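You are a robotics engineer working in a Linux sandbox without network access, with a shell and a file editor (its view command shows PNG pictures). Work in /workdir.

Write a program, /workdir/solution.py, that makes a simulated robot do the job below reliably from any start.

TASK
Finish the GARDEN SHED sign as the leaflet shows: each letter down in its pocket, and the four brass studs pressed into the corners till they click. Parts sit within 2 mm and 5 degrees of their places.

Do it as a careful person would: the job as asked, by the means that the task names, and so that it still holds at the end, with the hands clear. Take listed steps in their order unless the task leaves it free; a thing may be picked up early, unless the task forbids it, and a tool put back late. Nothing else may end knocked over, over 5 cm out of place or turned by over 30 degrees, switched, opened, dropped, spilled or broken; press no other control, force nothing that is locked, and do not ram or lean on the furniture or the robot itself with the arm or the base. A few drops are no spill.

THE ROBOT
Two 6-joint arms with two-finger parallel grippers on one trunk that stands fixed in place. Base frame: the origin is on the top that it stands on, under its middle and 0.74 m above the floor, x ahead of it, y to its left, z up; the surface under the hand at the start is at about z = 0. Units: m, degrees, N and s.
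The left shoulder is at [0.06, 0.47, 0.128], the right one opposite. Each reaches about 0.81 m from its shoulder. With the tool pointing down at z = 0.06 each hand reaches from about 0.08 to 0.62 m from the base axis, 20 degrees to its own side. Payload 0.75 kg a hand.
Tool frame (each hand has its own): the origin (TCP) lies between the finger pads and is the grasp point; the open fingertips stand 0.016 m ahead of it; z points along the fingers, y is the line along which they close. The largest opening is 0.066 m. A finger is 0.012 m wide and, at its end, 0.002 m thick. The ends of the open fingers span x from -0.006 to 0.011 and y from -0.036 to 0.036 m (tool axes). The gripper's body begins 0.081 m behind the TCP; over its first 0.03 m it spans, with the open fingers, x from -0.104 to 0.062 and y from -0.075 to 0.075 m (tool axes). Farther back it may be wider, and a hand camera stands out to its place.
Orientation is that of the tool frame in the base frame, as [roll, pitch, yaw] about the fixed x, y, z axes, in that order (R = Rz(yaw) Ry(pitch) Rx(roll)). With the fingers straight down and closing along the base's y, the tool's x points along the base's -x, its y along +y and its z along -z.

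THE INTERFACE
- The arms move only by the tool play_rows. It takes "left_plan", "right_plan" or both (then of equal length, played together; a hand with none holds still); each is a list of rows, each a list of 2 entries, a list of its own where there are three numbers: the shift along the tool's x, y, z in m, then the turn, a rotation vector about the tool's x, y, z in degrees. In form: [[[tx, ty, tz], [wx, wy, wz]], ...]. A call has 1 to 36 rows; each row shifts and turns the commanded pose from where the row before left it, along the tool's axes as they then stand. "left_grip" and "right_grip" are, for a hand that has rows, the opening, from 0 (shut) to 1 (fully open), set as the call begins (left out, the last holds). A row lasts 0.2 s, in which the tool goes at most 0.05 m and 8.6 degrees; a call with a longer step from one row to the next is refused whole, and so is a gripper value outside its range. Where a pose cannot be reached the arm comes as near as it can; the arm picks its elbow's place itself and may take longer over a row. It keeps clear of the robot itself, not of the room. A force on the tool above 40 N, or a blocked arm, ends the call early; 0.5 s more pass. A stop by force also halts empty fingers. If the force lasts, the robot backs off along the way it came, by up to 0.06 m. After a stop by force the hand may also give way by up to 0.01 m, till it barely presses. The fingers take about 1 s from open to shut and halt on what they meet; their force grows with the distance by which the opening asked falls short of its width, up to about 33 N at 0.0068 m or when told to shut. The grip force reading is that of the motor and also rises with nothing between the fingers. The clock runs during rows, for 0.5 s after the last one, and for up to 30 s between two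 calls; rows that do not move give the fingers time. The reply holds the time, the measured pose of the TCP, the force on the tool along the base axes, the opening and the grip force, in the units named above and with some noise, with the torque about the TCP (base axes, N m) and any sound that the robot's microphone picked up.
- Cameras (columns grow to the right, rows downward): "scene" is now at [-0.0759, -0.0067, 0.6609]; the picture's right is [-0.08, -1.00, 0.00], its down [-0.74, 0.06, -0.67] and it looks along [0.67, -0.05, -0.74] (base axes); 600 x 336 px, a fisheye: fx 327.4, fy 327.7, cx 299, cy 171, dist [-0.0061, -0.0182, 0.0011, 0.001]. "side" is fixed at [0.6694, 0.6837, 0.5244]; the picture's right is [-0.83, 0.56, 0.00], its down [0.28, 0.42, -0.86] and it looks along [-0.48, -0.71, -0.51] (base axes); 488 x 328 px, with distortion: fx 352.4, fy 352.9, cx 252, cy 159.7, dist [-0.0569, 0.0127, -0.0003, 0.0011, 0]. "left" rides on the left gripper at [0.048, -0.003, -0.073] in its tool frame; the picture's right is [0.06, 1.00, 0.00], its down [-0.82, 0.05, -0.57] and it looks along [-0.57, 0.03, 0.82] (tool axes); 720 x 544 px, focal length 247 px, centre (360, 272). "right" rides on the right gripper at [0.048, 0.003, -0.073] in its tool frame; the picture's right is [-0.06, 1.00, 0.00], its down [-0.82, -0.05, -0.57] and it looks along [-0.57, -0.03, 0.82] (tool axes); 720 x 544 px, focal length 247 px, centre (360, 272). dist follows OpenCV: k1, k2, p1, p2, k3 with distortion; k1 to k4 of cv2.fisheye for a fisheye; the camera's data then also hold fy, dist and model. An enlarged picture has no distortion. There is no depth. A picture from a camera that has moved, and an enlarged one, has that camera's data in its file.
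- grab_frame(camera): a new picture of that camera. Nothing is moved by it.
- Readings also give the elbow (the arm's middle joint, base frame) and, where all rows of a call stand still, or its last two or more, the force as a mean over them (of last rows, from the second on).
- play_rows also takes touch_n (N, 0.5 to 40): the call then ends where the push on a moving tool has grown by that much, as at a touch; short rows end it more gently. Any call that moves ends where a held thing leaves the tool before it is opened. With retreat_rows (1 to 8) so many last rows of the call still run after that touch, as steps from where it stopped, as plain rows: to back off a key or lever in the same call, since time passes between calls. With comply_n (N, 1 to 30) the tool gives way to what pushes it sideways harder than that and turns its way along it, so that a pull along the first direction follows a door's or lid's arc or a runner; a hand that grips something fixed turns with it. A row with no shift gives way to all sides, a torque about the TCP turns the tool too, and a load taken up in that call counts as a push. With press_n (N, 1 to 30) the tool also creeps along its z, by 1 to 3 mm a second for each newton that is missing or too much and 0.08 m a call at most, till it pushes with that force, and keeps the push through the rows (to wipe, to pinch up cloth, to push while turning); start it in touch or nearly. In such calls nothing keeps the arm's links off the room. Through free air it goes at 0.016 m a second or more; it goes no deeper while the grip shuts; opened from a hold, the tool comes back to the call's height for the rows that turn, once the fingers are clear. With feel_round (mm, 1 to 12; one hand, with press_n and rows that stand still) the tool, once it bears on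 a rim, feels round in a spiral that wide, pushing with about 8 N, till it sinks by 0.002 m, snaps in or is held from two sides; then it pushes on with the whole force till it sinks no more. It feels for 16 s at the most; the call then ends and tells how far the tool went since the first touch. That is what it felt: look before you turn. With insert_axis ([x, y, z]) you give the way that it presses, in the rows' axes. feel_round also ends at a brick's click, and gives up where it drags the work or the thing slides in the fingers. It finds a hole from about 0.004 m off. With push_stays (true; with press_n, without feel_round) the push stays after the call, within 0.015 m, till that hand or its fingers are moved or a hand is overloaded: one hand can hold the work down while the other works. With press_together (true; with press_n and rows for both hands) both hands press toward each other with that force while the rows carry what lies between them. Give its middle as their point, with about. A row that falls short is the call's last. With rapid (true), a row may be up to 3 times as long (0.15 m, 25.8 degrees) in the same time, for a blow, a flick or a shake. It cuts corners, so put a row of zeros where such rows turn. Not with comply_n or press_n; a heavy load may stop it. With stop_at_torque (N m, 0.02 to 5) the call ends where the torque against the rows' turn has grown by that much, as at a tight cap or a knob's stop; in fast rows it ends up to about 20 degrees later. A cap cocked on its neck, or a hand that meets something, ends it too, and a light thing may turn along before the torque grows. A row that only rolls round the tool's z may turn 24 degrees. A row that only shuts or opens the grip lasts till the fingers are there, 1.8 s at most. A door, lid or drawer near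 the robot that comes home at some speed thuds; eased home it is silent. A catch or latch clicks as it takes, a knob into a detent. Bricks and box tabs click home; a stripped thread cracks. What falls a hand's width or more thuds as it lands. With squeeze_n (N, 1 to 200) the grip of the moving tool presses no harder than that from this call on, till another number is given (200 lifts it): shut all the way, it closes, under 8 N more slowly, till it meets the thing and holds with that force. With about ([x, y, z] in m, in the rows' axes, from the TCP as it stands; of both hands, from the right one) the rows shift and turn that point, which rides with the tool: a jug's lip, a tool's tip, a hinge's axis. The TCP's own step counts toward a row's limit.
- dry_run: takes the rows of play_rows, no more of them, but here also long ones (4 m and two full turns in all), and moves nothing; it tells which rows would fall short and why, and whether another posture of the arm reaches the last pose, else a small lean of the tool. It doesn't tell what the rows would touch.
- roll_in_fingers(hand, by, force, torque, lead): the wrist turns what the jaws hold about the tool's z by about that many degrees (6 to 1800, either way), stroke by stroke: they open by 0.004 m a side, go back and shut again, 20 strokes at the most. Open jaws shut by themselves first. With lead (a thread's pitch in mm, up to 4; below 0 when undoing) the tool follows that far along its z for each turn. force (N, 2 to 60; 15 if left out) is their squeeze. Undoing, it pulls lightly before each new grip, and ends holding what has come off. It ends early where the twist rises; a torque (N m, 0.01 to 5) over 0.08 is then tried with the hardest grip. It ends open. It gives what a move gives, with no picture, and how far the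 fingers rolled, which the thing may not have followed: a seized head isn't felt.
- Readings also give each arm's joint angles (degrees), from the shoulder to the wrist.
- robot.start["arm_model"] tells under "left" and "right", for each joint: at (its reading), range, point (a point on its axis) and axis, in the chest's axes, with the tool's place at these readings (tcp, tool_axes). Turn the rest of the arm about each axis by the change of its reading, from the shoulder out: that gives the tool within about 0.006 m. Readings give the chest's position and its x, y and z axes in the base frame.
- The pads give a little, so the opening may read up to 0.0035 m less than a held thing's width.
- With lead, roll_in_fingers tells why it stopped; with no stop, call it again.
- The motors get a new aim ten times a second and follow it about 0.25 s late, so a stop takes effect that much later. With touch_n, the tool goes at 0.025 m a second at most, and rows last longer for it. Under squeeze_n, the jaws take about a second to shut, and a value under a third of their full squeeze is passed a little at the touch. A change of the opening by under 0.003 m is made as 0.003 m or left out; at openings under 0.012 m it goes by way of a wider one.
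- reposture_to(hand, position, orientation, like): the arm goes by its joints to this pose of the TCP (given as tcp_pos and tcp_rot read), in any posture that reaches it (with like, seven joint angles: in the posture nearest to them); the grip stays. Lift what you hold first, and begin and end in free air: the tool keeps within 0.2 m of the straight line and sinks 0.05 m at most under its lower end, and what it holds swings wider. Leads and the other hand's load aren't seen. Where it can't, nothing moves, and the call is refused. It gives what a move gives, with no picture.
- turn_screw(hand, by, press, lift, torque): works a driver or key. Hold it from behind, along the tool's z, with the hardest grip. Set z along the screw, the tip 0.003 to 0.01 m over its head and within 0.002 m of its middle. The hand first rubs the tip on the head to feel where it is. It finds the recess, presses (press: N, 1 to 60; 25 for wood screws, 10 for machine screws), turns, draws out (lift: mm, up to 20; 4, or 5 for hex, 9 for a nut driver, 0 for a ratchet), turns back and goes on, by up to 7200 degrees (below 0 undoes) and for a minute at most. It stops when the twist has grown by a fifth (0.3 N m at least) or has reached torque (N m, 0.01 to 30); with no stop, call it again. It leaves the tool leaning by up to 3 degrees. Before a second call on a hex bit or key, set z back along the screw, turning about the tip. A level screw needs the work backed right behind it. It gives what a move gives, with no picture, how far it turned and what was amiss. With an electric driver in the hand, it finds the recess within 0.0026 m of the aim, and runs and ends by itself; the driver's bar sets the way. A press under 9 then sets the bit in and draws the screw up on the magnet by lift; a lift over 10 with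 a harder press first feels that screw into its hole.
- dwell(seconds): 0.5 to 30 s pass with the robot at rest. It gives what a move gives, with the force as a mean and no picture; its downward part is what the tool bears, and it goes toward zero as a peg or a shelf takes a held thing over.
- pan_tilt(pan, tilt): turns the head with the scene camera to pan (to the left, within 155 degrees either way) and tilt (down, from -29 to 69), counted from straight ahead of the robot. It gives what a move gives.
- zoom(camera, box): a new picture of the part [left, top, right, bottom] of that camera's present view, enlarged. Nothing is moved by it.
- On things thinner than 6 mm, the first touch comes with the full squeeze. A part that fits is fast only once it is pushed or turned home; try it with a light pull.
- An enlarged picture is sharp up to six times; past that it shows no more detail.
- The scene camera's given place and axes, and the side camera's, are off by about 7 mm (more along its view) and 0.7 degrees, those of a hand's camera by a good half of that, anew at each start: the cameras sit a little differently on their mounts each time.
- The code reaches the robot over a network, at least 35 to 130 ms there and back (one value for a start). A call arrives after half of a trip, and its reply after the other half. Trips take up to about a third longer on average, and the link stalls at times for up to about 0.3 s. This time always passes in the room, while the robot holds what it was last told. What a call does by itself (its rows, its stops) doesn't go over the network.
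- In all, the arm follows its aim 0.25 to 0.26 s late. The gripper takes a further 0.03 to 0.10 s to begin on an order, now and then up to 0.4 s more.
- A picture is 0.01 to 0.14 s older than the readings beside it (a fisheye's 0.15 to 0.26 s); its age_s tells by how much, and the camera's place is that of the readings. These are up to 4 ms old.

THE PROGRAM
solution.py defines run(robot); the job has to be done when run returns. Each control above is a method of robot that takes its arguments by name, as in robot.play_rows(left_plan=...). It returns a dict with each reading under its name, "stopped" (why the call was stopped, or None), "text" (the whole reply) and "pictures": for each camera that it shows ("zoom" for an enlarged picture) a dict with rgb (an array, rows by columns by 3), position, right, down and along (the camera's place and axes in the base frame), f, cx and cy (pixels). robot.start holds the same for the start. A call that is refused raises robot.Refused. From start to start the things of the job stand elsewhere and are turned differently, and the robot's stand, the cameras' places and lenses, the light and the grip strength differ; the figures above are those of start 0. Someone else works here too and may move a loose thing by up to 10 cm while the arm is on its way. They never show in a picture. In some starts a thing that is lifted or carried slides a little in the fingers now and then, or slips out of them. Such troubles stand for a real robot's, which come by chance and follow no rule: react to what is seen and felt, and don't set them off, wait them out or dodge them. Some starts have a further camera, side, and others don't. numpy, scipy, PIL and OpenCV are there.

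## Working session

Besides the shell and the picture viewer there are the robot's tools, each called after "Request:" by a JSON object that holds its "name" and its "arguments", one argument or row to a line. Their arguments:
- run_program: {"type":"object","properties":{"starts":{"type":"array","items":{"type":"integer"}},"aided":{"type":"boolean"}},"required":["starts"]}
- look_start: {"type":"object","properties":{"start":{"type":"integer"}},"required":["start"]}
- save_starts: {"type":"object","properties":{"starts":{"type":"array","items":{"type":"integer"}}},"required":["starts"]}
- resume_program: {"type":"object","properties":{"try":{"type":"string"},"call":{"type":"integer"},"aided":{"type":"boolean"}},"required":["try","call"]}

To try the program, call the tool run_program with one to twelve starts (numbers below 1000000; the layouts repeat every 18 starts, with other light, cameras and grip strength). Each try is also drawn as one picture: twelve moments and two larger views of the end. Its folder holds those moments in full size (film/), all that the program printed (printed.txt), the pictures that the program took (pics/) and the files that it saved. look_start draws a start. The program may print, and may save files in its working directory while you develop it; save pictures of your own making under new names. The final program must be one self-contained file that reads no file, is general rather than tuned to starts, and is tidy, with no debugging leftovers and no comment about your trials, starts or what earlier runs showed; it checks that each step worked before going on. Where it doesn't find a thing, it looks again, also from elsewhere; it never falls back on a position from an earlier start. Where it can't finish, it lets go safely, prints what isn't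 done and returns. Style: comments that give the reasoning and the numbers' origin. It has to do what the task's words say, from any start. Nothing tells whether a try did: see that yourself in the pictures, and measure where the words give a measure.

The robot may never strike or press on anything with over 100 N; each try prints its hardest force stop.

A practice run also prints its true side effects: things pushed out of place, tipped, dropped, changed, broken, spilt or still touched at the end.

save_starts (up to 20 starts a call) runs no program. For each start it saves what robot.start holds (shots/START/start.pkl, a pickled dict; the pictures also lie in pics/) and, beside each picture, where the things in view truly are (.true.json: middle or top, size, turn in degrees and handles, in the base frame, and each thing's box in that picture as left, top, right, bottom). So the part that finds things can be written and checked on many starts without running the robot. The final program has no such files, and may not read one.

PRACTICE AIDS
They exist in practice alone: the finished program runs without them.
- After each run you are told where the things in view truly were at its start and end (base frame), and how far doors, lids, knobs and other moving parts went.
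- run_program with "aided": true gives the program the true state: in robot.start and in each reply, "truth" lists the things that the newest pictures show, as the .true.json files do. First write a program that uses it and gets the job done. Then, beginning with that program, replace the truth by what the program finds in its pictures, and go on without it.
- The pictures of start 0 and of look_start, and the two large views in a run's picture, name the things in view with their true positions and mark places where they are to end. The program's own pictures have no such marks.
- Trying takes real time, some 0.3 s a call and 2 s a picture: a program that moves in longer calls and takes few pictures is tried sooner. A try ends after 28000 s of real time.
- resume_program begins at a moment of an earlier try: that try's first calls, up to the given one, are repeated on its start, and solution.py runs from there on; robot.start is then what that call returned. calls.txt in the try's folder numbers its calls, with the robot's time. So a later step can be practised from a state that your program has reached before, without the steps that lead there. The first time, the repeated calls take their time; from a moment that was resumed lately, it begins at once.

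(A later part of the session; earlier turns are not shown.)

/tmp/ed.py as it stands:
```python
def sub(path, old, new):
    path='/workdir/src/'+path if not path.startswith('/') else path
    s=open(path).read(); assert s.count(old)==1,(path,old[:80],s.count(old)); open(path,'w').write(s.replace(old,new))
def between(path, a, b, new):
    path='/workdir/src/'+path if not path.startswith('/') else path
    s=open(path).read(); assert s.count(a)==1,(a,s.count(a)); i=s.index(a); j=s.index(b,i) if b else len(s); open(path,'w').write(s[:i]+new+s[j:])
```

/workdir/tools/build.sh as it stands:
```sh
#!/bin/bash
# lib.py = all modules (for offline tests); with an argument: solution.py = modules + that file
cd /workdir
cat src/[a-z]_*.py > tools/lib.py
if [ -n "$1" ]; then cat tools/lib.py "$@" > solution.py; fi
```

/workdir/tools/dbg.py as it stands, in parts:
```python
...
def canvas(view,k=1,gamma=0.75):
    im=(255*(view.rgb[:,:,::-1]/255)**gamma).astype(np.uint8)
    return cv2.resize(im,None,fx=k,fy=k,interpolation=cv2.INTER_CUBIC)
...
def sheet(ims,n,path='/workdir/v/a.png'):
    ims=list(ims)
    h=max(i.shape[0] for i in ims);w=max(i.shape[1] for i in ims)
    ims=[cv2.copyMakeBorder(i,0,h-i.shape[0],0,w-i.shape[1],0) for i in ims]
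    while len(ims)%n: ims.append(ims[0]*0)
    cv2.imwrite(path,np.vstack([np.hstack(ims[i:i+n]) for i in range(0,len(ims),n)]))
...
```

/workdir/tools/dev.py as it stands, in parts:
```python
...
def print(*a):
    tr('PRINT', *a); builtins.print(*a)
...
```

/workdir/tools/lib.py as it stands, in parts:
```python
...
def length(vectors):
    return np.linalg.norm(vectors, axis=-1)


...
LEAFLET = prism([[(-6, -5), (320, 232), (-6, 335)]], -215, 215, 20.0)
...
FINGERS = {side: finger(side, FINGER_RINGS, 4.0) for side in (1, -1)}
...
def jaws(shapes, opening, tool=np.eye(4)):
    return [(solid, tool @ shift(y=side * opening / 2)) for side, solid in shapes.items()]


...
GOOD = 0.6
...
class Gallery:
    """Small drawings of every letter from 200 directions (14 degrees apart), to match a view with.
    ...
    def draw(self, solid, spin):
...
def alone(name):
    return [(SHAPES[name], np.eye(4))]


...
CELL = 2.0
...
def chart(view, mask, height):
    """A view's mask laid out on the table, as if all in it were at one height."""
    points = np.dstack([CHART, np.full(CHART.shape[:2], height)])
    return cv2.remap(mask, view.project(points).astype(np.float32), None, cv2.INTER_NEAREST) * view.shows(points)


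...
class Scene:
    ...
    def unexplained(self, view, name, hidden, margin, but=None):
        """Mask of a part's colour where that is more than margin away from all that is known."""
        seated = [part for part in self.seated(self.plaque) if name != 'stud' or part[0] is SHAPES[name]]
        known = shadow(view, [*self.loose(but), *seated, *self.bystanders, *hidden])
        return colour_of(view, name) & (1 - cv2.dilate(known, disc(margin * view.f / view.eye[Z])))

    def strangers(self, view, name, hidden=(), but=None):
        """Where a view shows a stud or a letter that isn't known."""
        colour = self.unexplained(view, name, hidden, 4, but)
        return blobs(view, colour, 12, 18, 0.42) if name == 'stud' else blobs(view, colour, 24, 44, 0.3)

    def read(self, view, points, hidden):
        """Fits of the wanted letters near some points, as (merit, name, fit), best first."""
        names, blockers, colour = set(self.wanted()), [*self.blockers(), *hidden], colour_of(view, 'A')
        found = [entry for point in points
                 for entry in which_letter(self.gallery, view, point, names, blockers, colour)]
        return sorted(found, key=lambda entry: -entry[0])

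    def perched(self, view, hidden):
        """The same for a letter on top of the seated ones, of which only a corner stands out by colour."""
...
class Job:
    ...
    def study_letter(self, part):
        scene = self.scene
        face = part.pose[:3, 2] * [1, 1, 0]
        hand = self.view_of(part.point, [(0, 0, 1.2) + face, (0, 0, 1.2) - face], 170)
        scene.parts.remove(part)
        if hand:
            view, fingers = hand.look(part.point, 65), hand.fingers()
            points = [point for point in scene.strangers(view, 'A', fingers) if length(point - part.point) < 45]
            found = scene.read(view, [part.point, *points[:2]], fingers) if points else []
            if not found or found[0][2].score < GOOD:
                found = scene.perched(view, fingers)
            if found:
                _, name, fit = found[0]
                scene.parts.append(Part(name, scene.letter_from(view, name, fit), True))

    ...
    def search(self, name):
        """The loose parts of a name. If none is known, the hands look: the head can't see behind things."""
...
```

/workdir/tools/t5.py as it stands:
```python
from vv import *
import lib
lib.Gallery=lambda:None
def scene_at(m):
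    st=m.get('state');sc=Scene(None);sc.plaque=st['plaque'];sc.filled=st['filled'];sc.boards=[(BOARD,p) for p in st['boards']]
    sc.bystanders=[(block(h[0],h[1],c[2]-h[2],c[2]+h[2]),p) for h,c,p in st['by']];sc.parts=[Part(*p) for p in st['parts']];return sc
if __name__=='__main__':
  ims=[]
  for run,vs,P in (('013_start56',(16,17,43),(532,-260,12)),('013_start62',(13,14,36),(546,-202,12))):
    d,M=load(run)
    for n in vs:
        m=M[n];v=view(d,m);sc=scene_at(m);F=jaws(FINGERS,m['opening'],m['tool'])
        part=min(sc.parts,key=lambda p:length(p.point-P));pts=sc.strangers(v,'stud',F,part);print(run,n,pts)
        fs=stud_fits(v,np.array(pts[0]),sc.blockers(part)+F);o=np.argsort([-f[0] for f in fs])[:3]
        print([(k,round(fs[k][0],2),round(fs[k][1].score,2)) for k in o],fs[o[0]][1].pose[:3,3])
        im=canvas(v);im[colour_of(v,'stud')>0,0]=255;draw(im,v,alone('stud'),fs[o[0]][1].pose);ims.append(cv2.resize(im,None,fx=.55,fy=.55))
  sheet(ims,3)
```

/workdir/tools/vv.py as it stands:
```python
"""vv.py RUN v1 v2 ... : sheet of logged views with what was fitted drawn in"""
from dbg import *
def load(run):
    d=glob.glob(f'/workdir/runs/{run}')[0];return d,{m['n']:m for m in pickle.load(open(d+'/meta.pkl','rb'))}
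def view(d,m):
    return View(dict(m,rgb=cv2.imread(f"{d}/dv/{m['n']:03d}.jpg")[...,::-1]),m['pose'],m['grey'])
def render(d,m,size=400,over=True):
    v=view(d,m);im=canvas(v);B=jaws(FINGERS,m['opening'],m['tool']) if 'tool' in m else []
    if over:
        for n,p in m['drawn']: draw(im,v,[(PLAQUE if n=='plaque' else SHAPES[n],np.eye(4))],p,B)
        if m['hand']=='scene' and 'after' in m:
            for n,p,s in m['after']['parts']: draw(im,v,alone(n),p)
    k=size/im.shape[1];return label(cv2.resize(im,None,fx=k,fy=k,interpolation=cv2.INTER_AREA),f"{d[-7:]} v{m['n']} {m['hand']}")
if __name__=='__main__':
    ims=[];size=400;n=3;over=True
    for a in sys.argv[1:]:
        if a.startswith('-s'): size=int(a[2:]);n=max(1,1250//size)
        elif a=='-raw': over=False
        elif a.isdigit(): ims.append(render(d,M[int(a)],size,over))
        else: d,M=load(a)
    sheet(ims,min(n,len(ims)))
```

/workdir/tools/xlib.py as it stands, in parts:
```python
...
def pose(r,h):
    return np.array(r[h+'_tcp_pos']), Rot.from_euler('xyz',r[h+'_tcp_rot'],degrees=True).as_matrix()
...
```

```bash
cd /workdir; cat > tools/t26.py <<'EOF'
from vv import *
import lib
G=lib.Gallery()
from t5 import scene_at
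d,M=load('022_start1017');ims=[]
for k,P in ((52,[417.6,142.3,19.8]),(55,[415.5,142.1,17.3]),(70,[410.4,140.9,24.3])):
    P=np.array(P)
    m=M[k];v=view(d,m);sc=scene_at(m);sc.gallery=G;F=jaws(FINGERS,m['opening'],m['tool'])
    sc.bystanders=[]
    c=sc.unexplained(v,'A',F,4)
    den=cv2.GaussianBlur(chart(v,c,24).astype(np.float32),(0,0),44/4/CELL)
    print(k,den.max(),sc.strangers(v,'A',F),[(round(float(a),2),n,round(float(f.score),2)) for a,n,f in sc.read(v,[P],F)[:4]])
    im=canvas(v);im[c>0,0]=255
    for p in sc.parts: draw(im,v,alone(p.name),p.pose)
    ims.append(cv2.resize(im,(410,310)))
sheet(ims,3)
EOF
python tools/t26.py
```

```text
52 0.71737534 [array([420., 140.,  24.])] [(-0.89, 'R', 0.73), (-0.89, 'R', 0.73), (-0.95, 'D', 0.45), (-0.96, 'D', 0.47)]
55 0.6736555 [array([420., 140.,  24.])] [(-0.53, 'D', 0.36), (-0.6, 'R', 0.75), (-0.6, 'R', 0.75), (-0.61, 'D', 0.35)]
70 0.695645 [array([420., 142.,  24.])] [(-0.57, 'R', 0.73), (-0.57, 'R', 0.73), (-0.69, 'D', 0.3), (-0.73, 'D', 0.33)]
```

View /workdir/v/a.png

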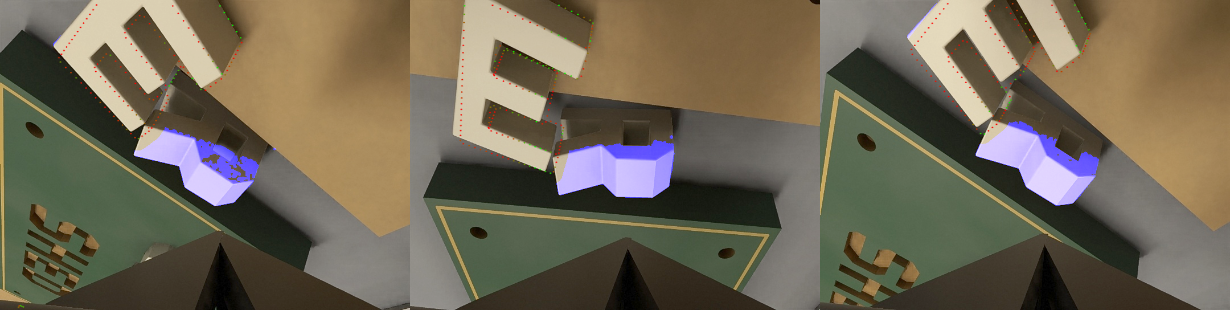

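```bash
cd /tmp; cat > e2.py <<'EOF'
from ed import *
sub('i_job.py','''            found = scene.read(view, [part.point, *points[:2]], fingers) if points else []
            if not found or found[0][2].score < GOOD:
                found = scene.perched(view, fingers)
            if found:
''','''            fits = scene.read(view, [part.point, *points[:2]], fingers) if points else []
            # A face in deep shade loses its colour, so the true fit may come just behind a poor one.
            found = [entry for entry in fits if entry[2].score > GOOD and entry[0] > fits[0][0] - 0.3]
            if found := found or scene.perched(view, fingers):
''')
EOF
python e2.py; cd /workdir; tools/build.sh; sed -n '/def study_letter/,/def study_stud/p' tools/lib.py
```

```text
    def study_letter(self, part):
        scene = self.scene
        face = part.pose[:3, 2] * [1, 1, 0]
        hand = self.view_of(part.point, [(0, 0, 1.2) + face, (0, 0, 1.2) - face], 170)
        scene.parts.remove(part)
        if hand:
            view, fingers = hand.look(part.point, 65), hand.fingers()
            points = [point for point in scene.strangers(view, 'A', fingers) if length(point - part.point) < 45]
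            fits = scene.read(view, [part.point, *points[:2]], fingers) if points else []
            # A face in deep shade loses its colour, so the true fit may come just behind a poor one.
            found = [entry for entry in fits if entry[2].score > GOOD and entry[0] > fits[0][0] - 0.3]
            if found := found or scene.perched(view, fingers):
                _, name, fit = found[0]
                scene.parts.append(Part(name, scene.letter_from(view, name, fit), True))

    def study_stud(self, part):
```

```bash
cd /workdir; cat > tools/t27.py <<'EOF'
from vv import *
import lib,re
G=lib.Gallery()
from t5 import scene_at
jobs=[]
for d in sorted(sum((glob.glob(f'/workdir/runs/{k}_*') for k in ('015','019','020','021','022')),[])):
    c=0
    for l in open(d+'/trace.txt'):
        r=re.search(r'v(\d+) +STUDY ([A-Z]) \[(\S+) (\S+) (\S+) .*-> $',l.rstrip('\n'))
        if r and c<5: jobs.append((d,int(r[1]),np.array([float(r[k]) for k in (3,4,5)])));c+=1
for d,n,P in jobs[int(sys.argv[1])::2]:
    _,M=load(d.split('/')[-1]);m=M[n]
    if 'tool' not in m: continue
    v=view(d,m);sc=scene_at(m);sc.gallery=G;F=jaws(FINGERS,m['opening'],m['tool'])
    sc.bystanders=[(LEAFLET,p) if np.allclose(h,LEAFLET.half) else b for (h,c,p),b in zip(m['state']['by'],sc.bystanders)]
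    pts=[p for p in sc.strangers(v,'A',F) if length(p-P)<45]
    fits=sc.read(v,[P,*pts[:2]],F) if pts else []
    found=[e for e in fits if e[2].score>GOOD and e[0]>fits[0][0]-0.3]
    f=lambda e:(round(float(e[0]),2),e[1],round(float(e[2].score),2),e[2].count,e[2].pose[:3,3].round())
    print(d[-13:],n,P,len(pts),[f(e) for e in fits[:1]],'NEW',[f(e) for e in found[:1]],flush=True)
EOF
export OMP_NUM_THREADS=1 OPENBLAS_NUM_THREADS=1; (python tools/t27.py 0 > /tmp/t27_0.txt 2>&1 & python tools/t27.py 1 > /tmp/t27_1.txt 2>&1; wait); cat /tmp/t27_?.txt | wc -l; sort /tmp/t27_?.txt | grep -v "0 \[\] NEW"
```

```text
30
020_start1005 101 [  -3.8 -460.1   25.3] 1 [(-0.64, 'E', 0.6, 155, array([  -9., -462.,   33.]))] NEW []
021_start1005 20 [232.  330.2  17.1] 1 [(-0.69, 'N', 0.44, 216, array([218., 326.,  14.]))] NEW [(-0.71, 'R', 0.73, 206, array([231., 330.,  16.]))]
021_start1006 43 [100.  -75.   17.8] 1 [(-0.99, 'G', 0.36, 204, array([102., -76.,  13.]))] NEW []
022_start1005 20 [232.1 330.2  17.1] 1 [(-0.7, 'N', 0.45, 216, array([219., 326.,  14.]))] NEW [(-0.71, 'R', 0.73, 206, array([231., 330.,  16.]))]
022_start1017 52 [417.6 142.3  19.8] 1 [(-0.89, 'R', 0.73, 166, array([415., 143.,  16.]))] NEW [(-0.89, 'R', 0.73, 166, array([415., 143.,  16.]))]
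022_start1017 55 [415.5 142.1  17.3] 1 [(-0.53, 'D', 0.36, 92, array([417., 135.,  18.]))] NEW [(-0.6, 'R', 0.75, 196, array([415., 143.,  16.]))]
s/015_start56 18 [ 289.1 -237.8   17.1] 1 [(-0.31, 'H', 0.51, 169, array([ 288., -234.,   19.]))] NEW []
s/015_start70 266 [251.3 -92.1  48.3] 1 [(-0.34, 'E', 0.6, 178, array([253., -94.,  32.]))] NEW []
s/015_start70 290 [291.5 -96.3  36. ] 1 [(-0.25, 'E', 0.91, 114, array([253., -94.,  28.]))] NEW [(-0.25, 'E', 0.91, 114, array([253., -94.,  28.]))]
s/015_start70 343 [263.8 -93.5  46.4] 1 [(-0.65, 'E', 0.69, 87, array([272., -95.,  20.]))] NEW [(-0.65, 'E', 0.69, 87, array([272., -95.,  20.]))]
s/015_start70 348 [260.9 -22.7  44.6] 1 [(-0.68, 'D', 0.37, 156, array([260., -22.,  31.]))] NEW []
s/015_start70 434 [251.2 -93.3  48.6] 1 [(-0.39, 'E', 0.62, 175, array([252., -94.,  32.]))] NEW [(-0.39, 'E', 0.62, 175, array([252., -94.,  32.]))]
s/015_start76 171 [115.   75.   17.8] 1 [(0.07, 'D', 0.81, 217, array([120.,  71.,   8.]))] NEW [(0.07, 'D', 0.81, 217, array([120.,  71.,   8.]))]
s/015_start76 19 [ 429.  -171.7   18.1] 1 [(0.01, 'D', 0.82, 173, array([ 425., -167.,   18.]))] NEW [(0.01, 'D', 0.82, 173, array([ 425., -167.,   18.]))]
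```

```bash
cd /workdir; tools/build.sh; cp tools/lib.py solution.py; python -m pyflakes solution.py 2>&1 | head; awk 'length>118' solution.py | wc -l; wc -l solution.py; grep -n "open(\|import \|truth\|pickle\|print(" solution.py; grep -n -i "trial\|start [0-9]\|earlier\|runs\b" solution.py; python - <<'EOF'
import ast,re,collections
s=open('/workdir/solution.py').read();t=ast.parse(s)
names=[n.name for n in ast.walk(t) if isinstance(n,(ast.FunctionDef,ast.ClassDef))]
for n in t.body:
    if isinstance(n,ast.Assign):
        names+=[x.id for g in n.targets for x in ast.walk(g) if isinstance(x,ast.Name)]
print('used once:',[n for n in set(names) if len(re.findall(r'\b'+n+r'\b',s))<2])
import solution
EOF
```

```text
python3.13: No module named pyflakes
0
1990 solution.py
10:import re
12:import cv2
13:import numpy as np
14:from scipy.optimize import least_squares
15:from scipy.spatial.transform import Rotation
16:from scipy.stats import siegelslopes
761:def footprint(points, height):
890:        rough = footprint(green[0], PLAQUE_TOP)[0]
906:            guess = footprint(points, BOARD_TOP)[0]
1960:                print(f'Trying again: {trouble}')
1969:                print(f'While backing off: {trouble}')
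1981:                print(f'While finishing: {trouble}')
1984:        print('Not done, still to go home: ' + ', '.join(undone) if undone else 'The sign is finished.')
258:# The plaque's origin is the middle of its top face; x runs along the text, y up the sign.
283:        # The gold line runs 4.0 to 5.9 in from the rim; only its straight stretches are used.
used once: ['__len__']
```

Request:
{"name": "run_program", "arguments": {
  "starts": [200,201,202,203,204,205,206,207,208,209,210,211]
}}

```text
start 200: the program ran to its end; ended at 1099 s after 737 calls; force stops 0; side effects: none; picture: runs/023_start200/film.png
truly, at the start (base frame, m): shed plaque middle [0.36, -0.101, 0.014], turned 5.0 degrees; cut g letter middle [0.497, -0.434, 0.017], turned 90.0 degrees; cut a letter middle [0.339, 0.294, 0.026], turned 176.0 degrees; cut r letter middle [0.269, 0.318, 0.022], turned -41.0 degrees; cut d letter middle [0.429, -0.291, 0.026], turned -148.0 degrees; cut e letter middle [0.261, 0.235, 0.026], turned -61.0 degrees; cut n letter middle [0.244, 0.143, 0.021], turned -43.0 degrees; cut s letter middle [0.285, -0.403, 0.026], turned -124.0 degrees; cut h letter middle [0.297, -0.238, 0.017], turned -67.0 degrees; cut e letter middle [0.466, -0.364, 0.026], turned 65.0 degrees; cut d letter middle [0.432, 0.23, 0.026], turned -104.0 degrees; brass corner stud middle [0.489, 0.359, 0.009], turned -172.0 degrees; brass corner stud middle [0.48, 0.19, 0.02], turned -90.0 degrees; brass corner stud middle [0.48, -0.3, 0.02], turned -90.0 degrees; brass corner stud middle [0.542, -0.263, 0.009], turned -69.0 degrees; letter board middle [0.38, 0.23, 0.009], turned -90.0 degrees
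truly, at the end (base frame, m): shed plaque middle [0.36, -0.101, 0.014], turned 5.0 degrees; cut g letter middle [0.251, -0.086, 0.029], turned 5.0 degrees; cut a letter middle [0.294, -0.082, 0.029], turned 5.0 degrees; cut r letter middle [0.337, -0.079, 0.029], turned 5.0 degrees; cut d letter middle [0.38, -0.075, 0.029], turned 5.0 degrees; cut e letter middle [0.386, -0.147, 0.029], turned 5.0 degrees; cut n letter middle [0.465, -0.068, 0.029], turned -175.0 degrees; cut s letter middle [0.3, -0.154, 0.029], turned -175.0 degrees; cut h letter middle [0.343, -0.15, 0.029], turned -175.0 degrees; cut e letter middle [0.423, -0.071, 0.029], turned 5.0 degrees; cut d letter middle [0.428, -0.143, 0.029], turned 5.0 degrees; brass corner stud middle [0.514, -0.162, 0.03], turned 36.0 degrees; brass corner stud middle [0.209, -0.061, 0.03], turned -133.0 degrees; brass corner stud middle [0.219, -0.187, 0.03], turned -97.0 degrees; brass corner stud middle [0.503, -0.036, 0.03], turned -162.0 degrees; blue t-shirt middle [0.36, -0.707, 0.011], its own corners (two of the hem, then the upper outer ends) [[0.314, -0.55, 0.009], [0.406, -0.55, 0.01], [0.46, -0.652, 0.01], [0.259, -0.652, 0.01]], the middle of its top edge [0.36, -0.524, 0.002], 29% lying open
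The sign is finished.

start 201: the program ran to its end; ended at 1161 s after 786 calls; force stops 0; side effects: none; picture: runs/023_start201/film.png
truly, at the start (base frame, m): shed plaque middle [0.422, 0.004, 0.014], turned -85.0 degrees; cut g letter middle [0.343, -0.213, 0.026], turned 104.0 degrees; cut a letter middle [0.366, 0.356, 0.026], turned -135.0 degrees; cut r letter middle [0.288, 0.372, 0.02], turned -177.0 degrees; cut d letter middle [0.346, -0.315, 0.026], turned -172.0 degrees; cut e letter middle [0.299, 0.304, 0.026], turned -173.0 degrees; cut n letter middle [0.301, 0.236, 0.026], turned 91.0 degrees; cut s letter middle [0.255, -0.228, 0.026], turned -53.0 degrees; cut h letter middle [0.413, -0.234, 0.026], turned -101.0 degrees; cut e letter middle [0.283, -0.334, 0.026], turned -92.0 degrees; cut d letter middle [0.462, 0.27, 0.026], turned 133.0 degrees; brass corner stud middle [0.48, 0.32, 0.02], turned -90.0 degrees; brass corner stud middle [0.558, 0.288, 0.009], turned 89.0 degrees; brass corner stud middle [0.467, -0.173, 0.009], turned 67.0 degrees; brass corner stud middle [0.355, -0.403, 0.009], turned -95.0 degrees; letter board middle [0.38, 0.28, 0.009], turned -90.0 degrees
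truly, at the end (base frame, m): shed plaque middle [0.422, 0.004, 0.014], turned -85.0 degrees; cut g letter middle [0.435, 0.114, 0.029], turned -84.0 degrees; cut a letter middle [0.44, 0.07, 0.029], turned -85.0 degrees; cut r letter middle [0.444, 0.028, 0.029], turned -84.0 degrees; cut d letter middle [0.448, -0.015, 0.029], turned -85.0 degrees; cut e letter middle [0.376, -0.022, 0.029], turned -84.0 degrees; cut n letter middle [0.456, -0.1, 0.029], turned -85.0 degrees; cut s letter middle [0.368, 0.064, 0.029], turned 95.0 degrees; cut h letter middle [0.372, 0.021, 0.029], turned 96.0 degrees; cut e letter middle [0.452, -0.058, 0.029], turned -84.0 degrees; cut d letter middle [0.38, -0.065, 0.029], turned -85.0 degrees; brass corner stud middle [0.334, 0.144, 0.03], turned 76.0 degrees; brass corner stud middle [0.363, -0.15, 0.03], turned 24.0 degrees; brass corner stud middle [0.46, 0.156, 0.03], turned 32.0 degrees; brass corner stud middle [0.488, -0.138, 0.03], turned -103.0 degrees; blue t-shirt middle [0.36, -0.657, 0.011], its own corners (two of the hem, then the upper outer ends) [[0.314, -0.5, 0.009], [0.406, -0.5, 0.01], [0.46, -0.602, 0.01], [0.259, -0.602, 0.01]], the middle of its top edge [0.36, -0.474, 0.002], 29% lying open
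Trying again: the E does not find its way in
The sign is finished.

start 202: the program ran to its end; ended at 891 s after 631 calls; force stops 0; side effects: none; picture: runs/023_start202/film.png
truly, at the start (base frame, m): shed plaque middle [0.354, -0.016, 0.014], turned -169.0 degrees; cut g letter middle [0.39, -0.397, 0.017], turned -51.0 degrees; cut a letter middle [0.348, 0.343, 0.026], turned -97.0 degrees; cut r letter middle [0.266, 0.351, 0.026], turned 41.0 degrees; cut d letter middle [0.43, -0.188, 0.017], turned -99.0 degrees; cut e letter middle [0.36, 0.264, 0.026], turned -71.0 degrees; cut n letter middle [0.248, 0.282, 0.026], turned -99.0 degrees; cut s letter middle [0.273, -0.198, 0.02], turned 141.0 degrees; cut h letter middle [0.433, -0.282, 0.026], turned 5.0 degrees; cut e letter middle [0.29, -0.33, 0.026], turned -94.0 degrees; cut d letter middle [0.418, 0.309, 0.026], turned -99.0 degrees; brass corner stud middle [0.463, 0.353, 0.02], turned -85.0 degrees; brass corner stud middle [0.47, 0.274, 0.02], turned -85.0 degrees; brass corner stud middle [0.556, -0.356, 0.009], turned -124.0 degrees; brass corner stud middle [0.48, -0.33, 0.02], turned -90.0 degrees; letter board middle [0.367, 0.305, 0.009], turned -85.0 degrees
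truly, at the end (base frame, m): shed plaque middle [0.354, -0.016, 0.014], turned -169.0 degrees; cut g letter middle [0.464, -0.019, 0.029], turned -169.0 degrees; cut a letter middle [0.422, -0.027, 0.029], turned -169.0 degrees; cut r letter middle [0.38, -0.036, 0.029], turned -169.0 degrees; cut d letter middle [0.282, 0.019, 0.029], turned -169.0 degrees; cut e letter middle [0.324, 0.027, 0.029], turned -170.0 degrees; cut n letter middle [0.253, -0.06, 0.029], turned -169.0 degrees; cut s letter middle [0.408, 0.044, 0.029], turned 11.0 degrees; cut h letter middle [0.366, 0.036, 0.029], turned -169.0 degrees; cut e letter middle [0.295, -0.051, 0.029], turned -169.0 degrees; cut d letter middle [0.338, -0.044, 0.029], turned -169.0 degrees; brass corner stud middle [0.486, 0.085, 0.03], turned 108.0 degrees; brass corner stud middle [0.195, 0.029, 0.03], turned -3.0 degrees; brass corner stud middle [0.509, -0.039, 0.03], turned 104.0 degrees; brass corner stud middle [0.219, -0.095, 0.03], turned -50.0 degrees; blue t-shirt middle [0.36, -0.657, 0.011], its own corners (two of the hem, then the upper outer ends) [[0.315, -0.5, 0.009], [0.407, -0.499, 0.01], [0.46, -0.602, 0.01], [0.259, -0.602, 0.01]], the middle of its top edge [0.36, -0.474, 0.002], 29% lying open
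Trying again: the N is not where it was
The sign is finished.

start 203: the program ran to its end; ended at 895 s after 688 calls; force stops 0; side effects: none; picture: runs/023_start203/film.png
truly, at the start (base frame, m): shed plaque middle [0.336, -0.068, 0.014], turned 17.0 degrees; cut g letter middle [0.363, -0.264, 0.026], turned -25.0 degrees; cut a letter middle [0.384, 0.296, 0.026], turned -30.0 degrees; cut r letter middle [0.276, 0.303, 0.026], turned 16.0 degrees; cut d letter middle [0.433, -0.284, 0.026], turned -132.0 degrees; cut e letter middle [0.368, 0.19, 0.026], turned -77.0 degrees; cut n letter middle [0.262, 0.213, 0.026], turned 148.0 degrees; cut s letter middle [0.298, -0.281, 0.026], turned 95.0 degrees; cut h letter middle [0.37, -0.38, 0.026], turned -79.0 degrees; cut e letter middle [0.273, -0.351, 0.026], turned -62.0 degrees; cut d letter middle [0.43, 0.182, 0.026], turned 6.0 degrees; brass corner stud middle [0.48, 0.268, 0.02], turned -91.0 degrees; brass corner stud middle [0.358, 0.09, 0.008], turned -132.0 degrees; brass corner stud middle [0.438, -0.478, 0.008], turned 5.0 degrees; brass corner stud middle [0.48, -0.38, 0.02], turned -90.0 degrees; letter board middle [0.379, 0.23, 0.009], turned -91.0 degrees
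truly, at the end (base frame, m): shed plaque middle [0.336, -0.068, 0.014], turned 17.0 degrees; cut g letter middle [0.226, -0.076, 0.029], turned 17.0 degrees; cut a letter middle [0.267, -0.063, 0.029], turned 16.0 degrees; cut r letter middle [0.309, -0.051, 0.029], turned 17.0 degrees; cut d letter middle [0.35, -0.038, 0.029], turned 17.0 degrees; cut e letter middle [0.371, -0.107, 0.029], turned 17.0 degrees; cut n letter middle [0.433, -0.014, 0.029], turned 16.0 degrees; cut s letter middle [0.288, -0.132, 0.029], turned 17.0 degrees; cut h letter middle [0.329, -0.12, 0.029], turned -163.0 degrees; cut e letter middle [0.391, -0.026, 0.029], turned 17.0 degrees; cut d letter middle [0.412, -0.095, 0.029], turned 17.0 degrees; brass corner stud middle [0.499, -0.096, 0.03], turned -168.0 degrees; brass corner stud middle [0.463, 0.024, 0.03], turned 108.0 degrees; brass corner stud middle [0.18, -0.06, 0.03], turned 87.0 degrees; brass corner stud middle [0.215, -0.181, 0.03], turned -136.0 degrees; blue t-shirt middle [0.36, -0.707, 0.011], its own corners (two of the hem, then the upper outer ends) [[0.315, -0.55, 0.009], [0.407, -0.549, 0.01], [0.46, -0.652, 0.01], [0.259, -0.652, 0.01]], the middle of its top edge [0.36, -0.524, 0.002], 29% lying open
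Trying again: the D does not find its way in
The sign is finished.

start 204: the program ran to its end; ended at 1026 s after 681 calls; force stops 0; side effects: none; picture: runs/023_start204/film.png
truly, at the start (base frame, m): shed plaque middle [0.41, -0.06, 0.014], turned -90.0 degrees; cut g letter middle [0.367, -0.272, 0.026], turned -150.0 degrees; cut a letter middle [0.428, 0.263, 0.026], turned 21.0 degrees; cut r letter middle [0.237, 0.3, 0.018], turned 161.0 degrees; cut d letter middle [0.444, -0.418, 0.026], turned -171.0 degrees; cut e letter middle [0.372, 0.157, 0.026], turned -129.0 degrees; cut n letter middle [0.367, 0.266, 0.026], turned 91.0 degrees; cut s letter middle [0.272, -0.259, 0.026], turned -17.0 degrees; cut h letter middle [0.381, -0.378, 0.026], turned -81.0 degrees; cut e letter middle [0.295, -0.425, 0.022], turned 17.0 degrees; cut d letter middle [0.507, 0.231, 0.026], turned -91.0 degrees; brass corner stud middle [0.472, 0.118, 0.009], turned 46.0 degrees; brass corner stud middle [0.493, -0.302, 0.02], turned -92.0 degrees; brass corner stud middle [0.433, -0.251, 0.008], turned -78.0 degrees; letter board middle [0.38, 0.23, 0.009], turned -90.0 degrees; spelling board middle [0.392, -0.339, 0.009], turned -92.0 degrees
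truly, at the end (base frame, m): shed plaque middle [0.41, -0.06, 0.014], turned -90.0 degrees; cut g letter middle [0.433, 0.048, 0.029], turned -90.0 degrees; cut a letter middle [0.434, 0.005, 0.029], turned -90.0 degrees; cut r letter middle [0.434, -0.038, 0.029], turned -90.0 degrees; cut d letter middle [0.435, -0.081, 0.029], turned -89.0 degrees; cut e letter middle [0.362, -0.082, 0.029], turned -90.0 degrees; cut n letter middle [0.435, -0.167, 0.029], turned 90.0 degrees; cut s letter middle [0.362, 0.005, 0.029], turned -90.0 degrees; cut h letter middle [0.362, -0.038, 0.029], turned 90.0 degrees; cut e letter middle [0.434, -0.124, 0.029], turned -90.0 degrees; cut d letter middle [0.363, -0.125, 0.029], turned -89.0 degrees; brass corner stud middle [0.335, 0.088, 0.03], turned -29.0 degrees; brass corner stud middle [0.461, 0.089, 0.03], turned -174.0 degrees; brass corner stud middle [0.337, -0.208, 0.03], turned 77.0 degrees; brass corner stud middle [0.463, -0.207, 0.03], turned 159.0 degrees; blue t-shirt middle [0.36, -0.707, 0.011], its own corners (two of the hem, then the upper outer ends) [[0.315, -0.55, 0.009], [0.407, -0.549, 0.01], [0.46, -0.652, 0.01], [0.259, -0.652, 0.01]], the middle of its top edge [0.36, -0.524, 0.002], 29% lying open
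The sign is finished.

start 205: the program ran to its end; ended at 949 s after 649 calls; force stops 0; side effects: none; picture: runs/023_start205/film.png
truly, at the start (base frame, m): shed plaque middle [0.346, -0.069, 0.014], turned 177.0 degrees; cut g letter middle [0.384, -0.246, 0.019], turned 1.0 degrees; cut a letter middle [0.403, 0.227, 0.026], turned -130.0 degrees; cut r letter middle [0.237, 0.24, 0.02], turned -90.0 degrees; cut d letter middle [0.449, -0.294, 0.026], turned 49.0 degrees; cut e letter middle [0.369, 0.157, 0.026], turned -165.0 degrees; cut n letter middle [0.288, 0.141, 0.022], turned 19.0 degrees; cut s letter middle [0.299, -0.275, 0.026], turned 78.0 degrees; cut h letter middle [0.534, -0.258, 0.017], turned 1.0 degrees; cut e letter middle [0.409, -0.393, 0.026], turned -71.0 degrees; cut d letter middle [0.432, 0.158, 0.026], turned 152.0 degrees; brass corner stud middle [0.464, 0.32, 0.009], turned -29.0 degrees; brass corner stud middle [0.519, 0.146, 0.009], turned 73.0 degrees; brass corner stud middle [0.544, -0.359, 0.009], turned -110.0 degrees; brass corner stud middle [0.48, -0.38, 0.02], turned -90.0 degrees; letter board middle [0.38, 0.23, 0.009], turned -90.0 degrees
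truly, at the end (base frame, m): shed plaque middle [0.346, -0.069, 0.014], turned 177.0 degrees; cut g letter middle [0.452, -0.098, 0.029], turned 178.0 degrees; cut a letter middle [0.41, -0.096, 0.029], turned 177.0 degrees; cut r letter middle [0.367, -0.094, 0.029], turned 178.0 degrees; cut d letter middle [0.323, -0.093, 0.029], turned 177.0 degrees; cut e letter middle [0.327, -0.02, 0.029], turned 177.0 degrees; cut n letter middle [0.238, -0.089, 0.029], turned -2.0 degrees; cut s letter middle [0.413, -0.024, 0.029], turned 177.0 degrees; cut h letter middle [0.369, -0.022, 0.029], turned -3.0 degrees; cut e letter middle [0.281, -0.091, 0.029], turned 178.0 degrees; cut d letter middle [0.284, -0.019, 0.029], turned 177.0 degrees; brass corner stud middle [0.196, -0.114, 0.03], turned 11.0 degrees; brass corner stud middle [0.202, 0.011, 0.03], turned 63.0 degrees; brass corner stud middle [0.497, -0.002, 0.03], turned -124.0 degrees; brass corner stud middle [0.492, -0.128, 0.03], turned 69.0 degrees; blue t-shirt middle [0.36, -0.707, 0.011], its own corners (two of the hem, then the upper outer ends) [[0.314, -0.55, 0.009], [0.406, -0.55, 0.01], [0.46, -0.652, 0.01], [0.259, -0.652, 0.01]], the middle of its top edge [0.36, -0.524, 0.002], 29% lying open
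The sign is finished.

start 206: the program ran to its end; ended at 968 s after 611 calls; force stops 0; side effects: none; picture: runs/023_start206/film.png
truly, at the start (base frame, m): shed plaque middle [0.361, 0.026, 0.014], turned 6.0 degrees; cut g letter middle [0.274, -0.222, 0.026], turned 17.0 degrees; cut a letter middle [0.365, 0.314, 0.026], turned -155.0 degrees; cut r letter middle [0.518, 0.25, 0.018], turned 117.0 degrees; cut d letter middle [0.348, -0.244, 0.026], turned -73.0 degrees; cut e letter middle [0.48, 0.429, 0.019], turned -172.0 degrees; cut n letter middle [0.278, 0.304, 0.026], turned -40.0 degrees; cut s letter middle [0.266, -0.146, 0.017], turned 90.0 degrees; cut h letter middle [0.42, -0.306, 0.026], turned 19.0 degrees; cut e letter middle [0.338, -0.314, 0.026], turned 162.0 degrees; cut d letter middle [0.256, 0.382, 0.026], turned 73.0 degrees; brass corner stud middle [0.415, 0.246, 0.009], turned -97.0 degrees; brass corner stud middle [0.325, 0.247, 0.009], turned 98.0 degrees; brass corner stud middle [0.48, -0.2, 0.02], turned -90.0 degrees; brass corner stud middle [0.549, -0.209, 0.009], turned 116.0 degrees; letter board middle [0.38, 0.335, 0.009], turned -90.0 degrees
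truly, at the end (base frame, m): shed plaque middle [0.362, 0.026, 0.014], turned 6.0 degrees; cut g letter middle [0.252, 0.038, 0.029], turned 7.0 degrees; cut a letter middle [0.295, 0.042, 0.029], turned 7.0 degrees; cut r letter middle [0.337, 0.048, 0.029], turned 6.0 degrees; cut d letter middle [0.431, -0.014, 0.029], turned 6.0 degrees; cut e letter middle [0.423, 0.057, 0.029], turned 6.0 degrees; cut n letter middle [0.466, 0.062, 0.029], turned 7.0 degrees; cut s letter middle [0.303, -0.029, 0.029], turned 6.0 degrees; cut h letter middle [0.346, -0.024, 0.029], turned -174.0 degrees; cut e letter middle [0.389, -0.019, 0.029], turned 6.0 degrees; cut d letter middle [0.38, 0.052, 0.029], turned 7.0 degrees; brass corner stud middle [0.209, 0.061, 0.03], turned -180.0 degrees; brass corner stud middle [0.223, -0.064, 0.03], turned -94.0 degrees; brass corner stud middle [0.517, -0.031, 0.03], turned -31.0 degrees; brass corner stud middle [0.503, 0.094, 0.03], turned -22.0 degrees; blue t-shirt middle [0.36, -0.607, 0.011], its own corners (two of the hem, then the upper outer ends) [[0.314, -0.45, 0.009], [0.406, -0.45, 0.01], [0.46, -0.552, 0.01], [0.259, -0.552, 0.01]], the middle of its top edge [0.36, -0.424, 0.002], 29% lying open
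Trying again: the A is not where it was
The sign is finished.

start 207: the program ran to its end; ended at 1131 s after 722 calls; force stops 0; side effects: none; picture: runs/023_start207/film.png
truly, at the start (base frame, m): shed plaque middle [0.418, -0.061, 0.014], turned -92.0 degrees; cut g letter middle [0.47, -0.432, 0.018], turned -90.0 degrees; cut a letter middle [0.362, 0.276, 0.026], turned -105.0 degrees; cut r letter middle [0.282, 0.28, 0.026], turned -88.0 degrees; cut d letter middle [0.362, -0.32, 0.026], turned -90.0 degrees; cut e letter middle [0.382, 0.16, 0.026], turned -19.0 degrees; cut n letter middle [0.253, 0.221, 0.026], turned 65.0 degrees; cut s letter middle [0.499, -0.28, 0.026], turned 165.0 degrees; cut h letter middle [0.373, -0.418, 0.026], turned 56.0 degrees; cut e letter middle [0.28, -0.402, 0.026], turned 39.0 degrees; cut d letter middle [0.424, 0.261, 0.026], turned 176.0 degrees; brass corner stud middle [0.556, 0.283, 0.009], turned -93.0 degrees; brass corner stud middle [0.489, 0.117, 0.009], turned -79.0 degrees; brass corner stud middle [0.254, -0.251, 0.009], turned -92.0 degrees; brass corner stud middle [0.48, -0.38, 0.02], turned -90.0 degrees; letter board middle [0.375, 0.235, 0.009], turned -93.0 degrees
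truly, at the end (base frame, m): shed plaque middle [0.419, -0.061, 0.014], turned -92.0 degrees; cut g letter middle [0.445, 0.046, 0.029], turned -91.0 degrees; cut a letter middle [0.444, 0.002, 0.029], turned -91.0 degrees; cut r letter middle [0.443, -0.041, 0.029], turned -92.0 degrees; cut d letter middle [0.442, -0.084, 0.029], turned -91.0 degrees; cut e letter middle [0.37, -0.082, 0.029], turned -92.0 degrees; cut n letter middle [0.44, -0.169, 0.029], turned -92.0 degrees; cut s letter middle [0.373, 0.004, 0.029], turned -92.0 degrees; cut h letter middle [0.371, -0.039, 0.029], turned -92.0 degrees; cut e letter middle [0.441, -0.127, 0.029], turned -92.0 degrees; cut d letter middle [0.368, -0.124, 0.029], turned -92.0 degrees; brass corner stud middle [0.466, -0.211, 0.03], turned -137.0 degrees; brass corner stud middle [0.475, 0.085, 0.03], turned -51.0 degrees; brass corner stud middle [0.34, -0.207, 0.03], turned -174.0 degrees; brass corner stud middle [0.349, 0.089, 0.03], turned -53.0 degrees; blue t-shirt middle [0.36, -0.707, 0.011], its own corners (two of the hem, then the upper outer ends) [[0.315, -0.55, 0.009], [0.407, -0.549, 0.01], [0.46, -0.652, 0.01], [0.259, -0.652, 0.01]], the middle of its top edge [0.36, -0.524, 0.002], 29% lying open
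The sign is finished.

start 208: the program ran to its end; ended at 912 s after 631 calls; force stops 0; side effects: none; picture: runs/023_start208/film.png
truly, at the start (base frame, m): shed plaque middle [0.317, 0.035, 0.014], turned -98.0 degrees; cut g letter middle [0.47, -0.297, 0.026], turned -2.0 degrees; cut a letter middle [0.365, 0.37, 0.026], turned -102.0 degrees; cut r letter middle [0.298, 0.402, 0.026], turned -91.0 degrees; cut d letter middle [0.384, -0.219, 0.026], turned -14.0 degrees; cut e letter middle [0.447, 0.259, 0.026], turned 74.0 degrees; cut n letter middle [0.263, 0.333, 0.026], turned 83.0 degrees; cut s letter middle [0.293, -0.236, 0.026], turned 99.0 degrees; cut h letter middle [0.37, -0.28, 0.026], turned -79.0 degrees; cut e letter middle [0.294, -0.32, 0.026], turned -38.0 degrees; cut d letter middle [0.366, 0.252, 0.026], turned -66.0 degrees; brass corner stud middle [0.557, 0.396, 0.009], turned -92.0 degrees; brass corner stud middle [0.463, 0.46, 0.009], turned -2.0 degrees; brass corner stud middle [0.48, -0.2, 0.02], turned -90.0 degrees; brass corner stud middle [0.559, -0.181, 0.009], turned 88.0 degrees; blue t-shirt middle [0.36, -0.607, 0.011], its own corners (two of the hem, then the upper outer ends) [[0.314, -0.45, 0.009], [0.406, -0.45, 0.01], [0.46, -0.552, 0.01], [0.259, -0.552, 0.01]], the middle of its top edge [0.36, -0.424, 0.002], 29% lying open
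truly, at the end (base frame, m): shed plaque middle [0.317, 0.035, 0.014], turned -98.0 degrees; cut g letter middle [0.355, 0.139, 0.029], turned -98.0 degrees; cut a letter middle [0.349, 0.096, 0.029], turned -98.0 degrees; cut r letter middle [0.343, 0.053, 0.029], turned -98.0 degrees; cut d letter middle [0.261, -0.022, 0.029], turned -98.0 degrees; cut e letter middle [0.267, 0.02, 0.029], turned -98.0 degrees; cut n letter middle [0.326, -0.074, 0.029], turned -98.0 degrees; cut s letter middle [0.278, 0.106, 0.029], turned 82.0 degrees; cut h letter middle [0.272, 0.063, 0.029], turned 82.0 degrees; cut e letter middle [0.332, -0.032, 0.029], turned -98.0 degrees; cut d letter middle [0.338, 0.011, 0.029], turned -98.0 degrees; brass corner stud middle [0.264, 0.192, 0.03], turned 178.0 degrees; brass corner stud middle [0.349, -0.118, 0.03], turned -68.0 degrees; brass corner stud middle [0.224, -0.102, 0.03], turned -118.0 degrees; brass corner stud middle [0.388, 0.175, 0.03], turned 35.0 degrees; blue t-shirt middle [0.36, -0.607, 0.011], its own corners (two of the hem, then the upper outer ends) [[0.314, -0.45, 0.009], [0.406, -0.45, 0.01], [0.46, -0.552, 0.01], [0.259, -0.552, 0.01]], the middle of its top edge [0.36, -0.424, 0.002], 29% lying open
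Trying again: the S is not where it was
The sign is finished.

start 209: the program ran to its end; ended at 1059 s after 665 calls; force stops 0; side effects: none; picture: runs/023_start209/film.png
truly, at the start (base frame, m): shed plaque middle [0.39, -0.055, 0.014], turned -90.0 degrees; cut g letter middle [0.521, -0.365, 0.02], turned -92.0 degrees; cut a letter middle [0.277, 0.319, 0.022], turned -129.0 degrees; cut r letter middle [0.368, 0.207, 0.026], turned -167.0 degrees; cut d letter middle [0.431, -0.263, 0.026], turned 90.0 degrees; cut e letter middle [0.431, 0.163, 0.026], turned -10.0 degrees; cut n letter middle [0.267, 0.213, 0.026], turned -176.0 degrees; cut s letter middle [0.295, -0.314, 0.026], turned -43.0 degrees; cut h letter middle [0.39, -0.345, 0.026], turned 19.0 degrees; cut e letter middle [0.29, -0.38, 0.026], turned -94.0 degrees; cut d letter middle [0.438, 0.288, 0.026], turned -43.0 degrees; brass corner stud middle [0.38, 0.126, 0.009], turned -170.0 degrees; brass corner stud middle [0.541, 0.173, 0.009], turned -115.0 degrees; brass corner stud middle [0.48, -0.3, 0.02], turned -90.0 degrees; brass corner stud middle [0.421, -0.452, 0.009], turned 36.0 degrees; letter board middle [0.38, 0.23, 0.009], turned -90.0 degrees
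truly, at the end (base frame, m): shed plaque middle [0.39, -0.055, 0.014], turned -90.0 degrees; cut g letter middle [0.414, 0.052, 0.029], turned -90.0 degrees; cut a letter middle [0.414, 0.009, 0.029], turned -90.0 degrees; cut r letter middle [0.414, -0.033, 0.029], turned -90.0 degrees; cut d letter middle [0.414, -0.077, 0.029], turned -90.0 degrees; cut e letter middle [0.342, -0.077, 0.029], turned -90.0 degrees; cut n letter middle [0.414, -0.163, 0.029], turned -90.0 degrees; cut s letter middle [0.342, 0.01, 0.029], turned -90.0 degrees; cut h letter middle [0.342, -0.034, 0.029], turned -90.0 degrees; cut e letter middle [0.414, -0.119, 0.029], turned -90.0 degrees; cut d letter middle [0.342, -0.119, 0.029], turned -90.0 degrees; brass corner stud middle [0.316, 0.093, 0.03], turned -17.0 degrees; brass corner stud middle [0.316, -0.203, 0.03], turned -153.0 degrees; brass corner stud middle [0.442, -0.203, 0.03], turned 71.0 degrees; brass corner stud middle [0.442, 0.093, 0.03], turned 109.0 degrees; blue t-shirt middle [0.36, -0.707, 0.011], its own corners (two of the hem, then the upper outer ends) [[0.314, -0.55, 0.009], [0.406, -0.55, 0.01], [0.46, -0.652, 0.01], [0.259, -0.652, 0.01]], the middle of its top edge [0.36, -0.524, 0.002], 29% lying open
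The sign is finished.

start 210: the program ran to its end; ended at 1002 s after 681 calls; force stops 0; side effects: none; picture: runs/023_start210/film.png
truly, at the start (base frame, m): shed plaque middle [0.336, -0.091, 0.014], turned 173.0 degrees; cut g letter middle [0.355, -0.236, 0.017], turned 145.0 degrees; cut a letter middle [0.393, 0.307, 0.026], turned -141.0 degrees; cut r letter middle [0.283, 0.299, 0.026], turned 162.0 degrees; cut d letter middle [0.432, -0.34, 0.026], turned -96.0 degrees; cut e letter middle [0.425, 0.185, 0.026], turned 124.0 degrees; cut n letter middle [0.276, 0.197, 0.026], turned -35.0 degrees; cut s letter middle [0.262, -0.28, 0.026], turned 52.0 degrees; cut h letter middle [0.299, -0.406, 0.026], turned -131.0 degrees; cut e letter middle [0.372, -0.31, 0.026], turned 1.0 degrees; cut d letter middle [0.471, 0.259, 0.026], turned 6.0 degrees; brass corner stud middle [0.487, 0.358, 0.009], turned -1.0 degrees; brass corner stud middle [0.285, 0.14, 0.009], turned 39.0 degrees; brass corner stud middle [0.48, -0.3, 0.02], turned -90.0 degrees; brass corner stud middle [0.542, -0.406, 0.009], turned -29.0 degrees; letter board middle [0.38, 0.23, 0.009], turned -90.0 degrees
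truly, at the end (base frame, m): shed plaque middle [0.336, -0.091, 0.014], turned 173.0 degrees; cut g letter middle [0.44, -0.128, 0.029], turned 173.0 degrees; cut a letter middle [0.397, -0.123, 0.029], turned 173.0 degrees; cut r letter middle [0.354, -0.117, 0.029], turned 173.0 degrees; cut d letter middle [0.312, -0.113, 0.029], turned 174.0 degrees; cut e letter middle [0.321, -0.041, 0.029], turned 173.0 degrees; cut n letter middle [0.226, -0.102, 0.029], turned 173.0 degrees; cut s letter middle [0.405, -0.051, 0.029], turned 173.0 degrees; cut h letter middle [0.363, -0.046, 0.029], turned 173.0 degrees; cut e letter middle [0.269, -0.107, 0.029], turned 173.0 degrees; cut d letter middle [0.278, -0.036, 0.029], turned 174.0 degrees; brass corner stud middle [0.477, -0.16, 0.03], turned 153.0 degrees; brass corner stud middle [0.198, 0.0, 0.03], turned -85.0 degrees; brass corner stud middle [0.183, -0.125, 0.03], turned -61.0 degrees; brass corner stud middle [0.492, -0.035, 0.03], turned -41.0 degrees; blue t-shirt middle [0.36, -0.707, 0.011], its own corners (two of the hem, then the upper outer ends) [[0.315, -0.55, 0.009], [0.407, -0.549, 0.01], [0.46, -0.652, 0.01], [0.259, -0.652, 0.01]], the middle of its top edge [0.36, -0.524, 0.002], 29% lying open
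The sign is finished.

start 211: the program ran to its end; ended at 933 s after 637 calls; force stops 0; side effects: none; picture: runs/023_start211/film.png
truly, at the start (base frame, m): shed plaque middle [0.39, -0.055, 0.014], turned -90.0 degrees; cut g letter middle [0.28, -0.398, 0.026], turned 129.0 degrees; cut a letter middle [0.357, 0.33, 0.017], turned 66.0 degrees; cut r letter middle [0.474, 0.324, 0.018], turned 78.0 degrees; cut d letter middle [0.432, -0.304, 0.026], turned -124.0 degrees; cut e letter middle [0.37, 0.19, 0.026], turned -76.0 degrees; cut n letter middle [0.301, 0.183, 0.026], turned 29.0 degrees; cut s letter middle [0.521, -0.417, 0.018], turned -44.0 degrees; cut h letter middle [0.264, -0.306, 0.026], turned 7.0 degrees; cut e letter middle [0.368, -0.418, 0.026], turned -115.0 degrees; cut d letter middle [0.447, 0.173, 0.026], turned 11.0 degrees; brass corner stud middle [0.48, 0.27, 0.02], turned -90.0 degrees; brass corner stud middle [0.497, 0.101, 0.009], turned 0.0 degrees; brass corner stud middle [0.4, -0.251, 0.009], turned -145.0 degrees; brass corner stud middle [0.519, -0.28, 0.009], turned 47.0 degrees; letter board middle [0.38, 0.23, 0.009], turned -90.0 degrees
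truly, at the end (base frame, m): shed plaque middle [0.39, -0.055, 0.014], turned -90.0 degrees; cut g letter middle [0.414, 0.053, 0.029], turned -90.0 degrees; cut a letter middle [0.414, 0.009, 0.029], turned -90.0 degrees; cut r letter middle [0.414, -0.033, 0.029], turned -90.0 degrees; cut d letter middle [0.414, -0.076, 0.029], turned -90.0 degrees; cut e letter middle [0.342, -0.076, 0.029], turned -90.0 degrees; cut n letter middle [0.414, -0.162, 0.029], turned -90.0 degrees; cut s letter middle [0.342, 0.009, 0.029], turned 89.0 degrees; cut h letter middle [0.342, -0.033, 0.029], turned 90.0 degrees; cut e letter middle [0.414, -0.119, 0.029], turned -90.0 degrees; cut d letter middle [0.342, -0.119, 0.029], turned -90.0 degrees; brass corner stud middle [0.316, 0.093, 0.03], turned 132.0 degrees; brass corner stud middle [0.442, 0.093, 0.03], turned -106.0 degrees; brass corner stud middle [0.442, -0.203, 0.03], turned 22.0 degrees; brass corner stud middle [0.316, -0.203, 0.03], turned -33.0 degrees; blue t-shirt middle [0.36, -0.707, 0.011], its own corners (two of the hem, then the upper outer ends) [[0.314, -0.55, 0.009], [0.406, -0.55, 0.01], [0.46, -0.652, 0.01], [0.259, -0.652, 0.01]], the middle of its top edge [0.36, -0.524, 0.002], 29% lying open
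Trying again: the right arm was stopped: stopped in row 6 (right hand): the held thing left the tool; the commanded pose is now the measured one
The sign is finished.
```

```bash
cd /workdir; ls runs/023_start201 runs/023_start201/film; ls runs/023_start201/pics | wc -l; ls runs/023_start201/pics | head -5; head -5 runs/023_start201/calls.txt | cut -c1-250; grep -ci "snap\|click" runs/023_*/calls.txt; cat runs/023_start201/printed.txt
```

```text
runs/023_start201:
calls.txt
film
film.png
pics
printed.txt
solution.py

runs/023_start201/film:
00_0s.png
01_58s.png
02_108s.png
03_188s.png
04_263s.png
05_399s.png
06_526s.png
07_676s.png
08_753s.png
09_880s.png
10_1020s.png
11_1161s.png
596
000_left.json
000_left.png
000_right.json
000_right.png
000_scene.json
1 3.4 s reposture_to
2 5.7 s reposture_to
3 6.9 s pan_tilt
4 7.0 s grab_frame
5 7.0 s zoom
runs/023_start200/calls.txt:0
runs/023_start201/calls.txt:0
runs/023_start202/calls.txt:0
runs/023_start203/calls.txt:0
runs/023_start204/calls.txt:0
runs/023_start205/calls.txt:0
runs/023_start206/calls.txt:0
runs/023_start207/calls.txt:0
runs/023_start208/calls.txt:0
runs/023_start209/calls.txt:0
runs/023_start210/calls.txt:0
runs/023_start211/calls.txt:0
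Trying again: the E does not find its way in
The sign is finished.
```

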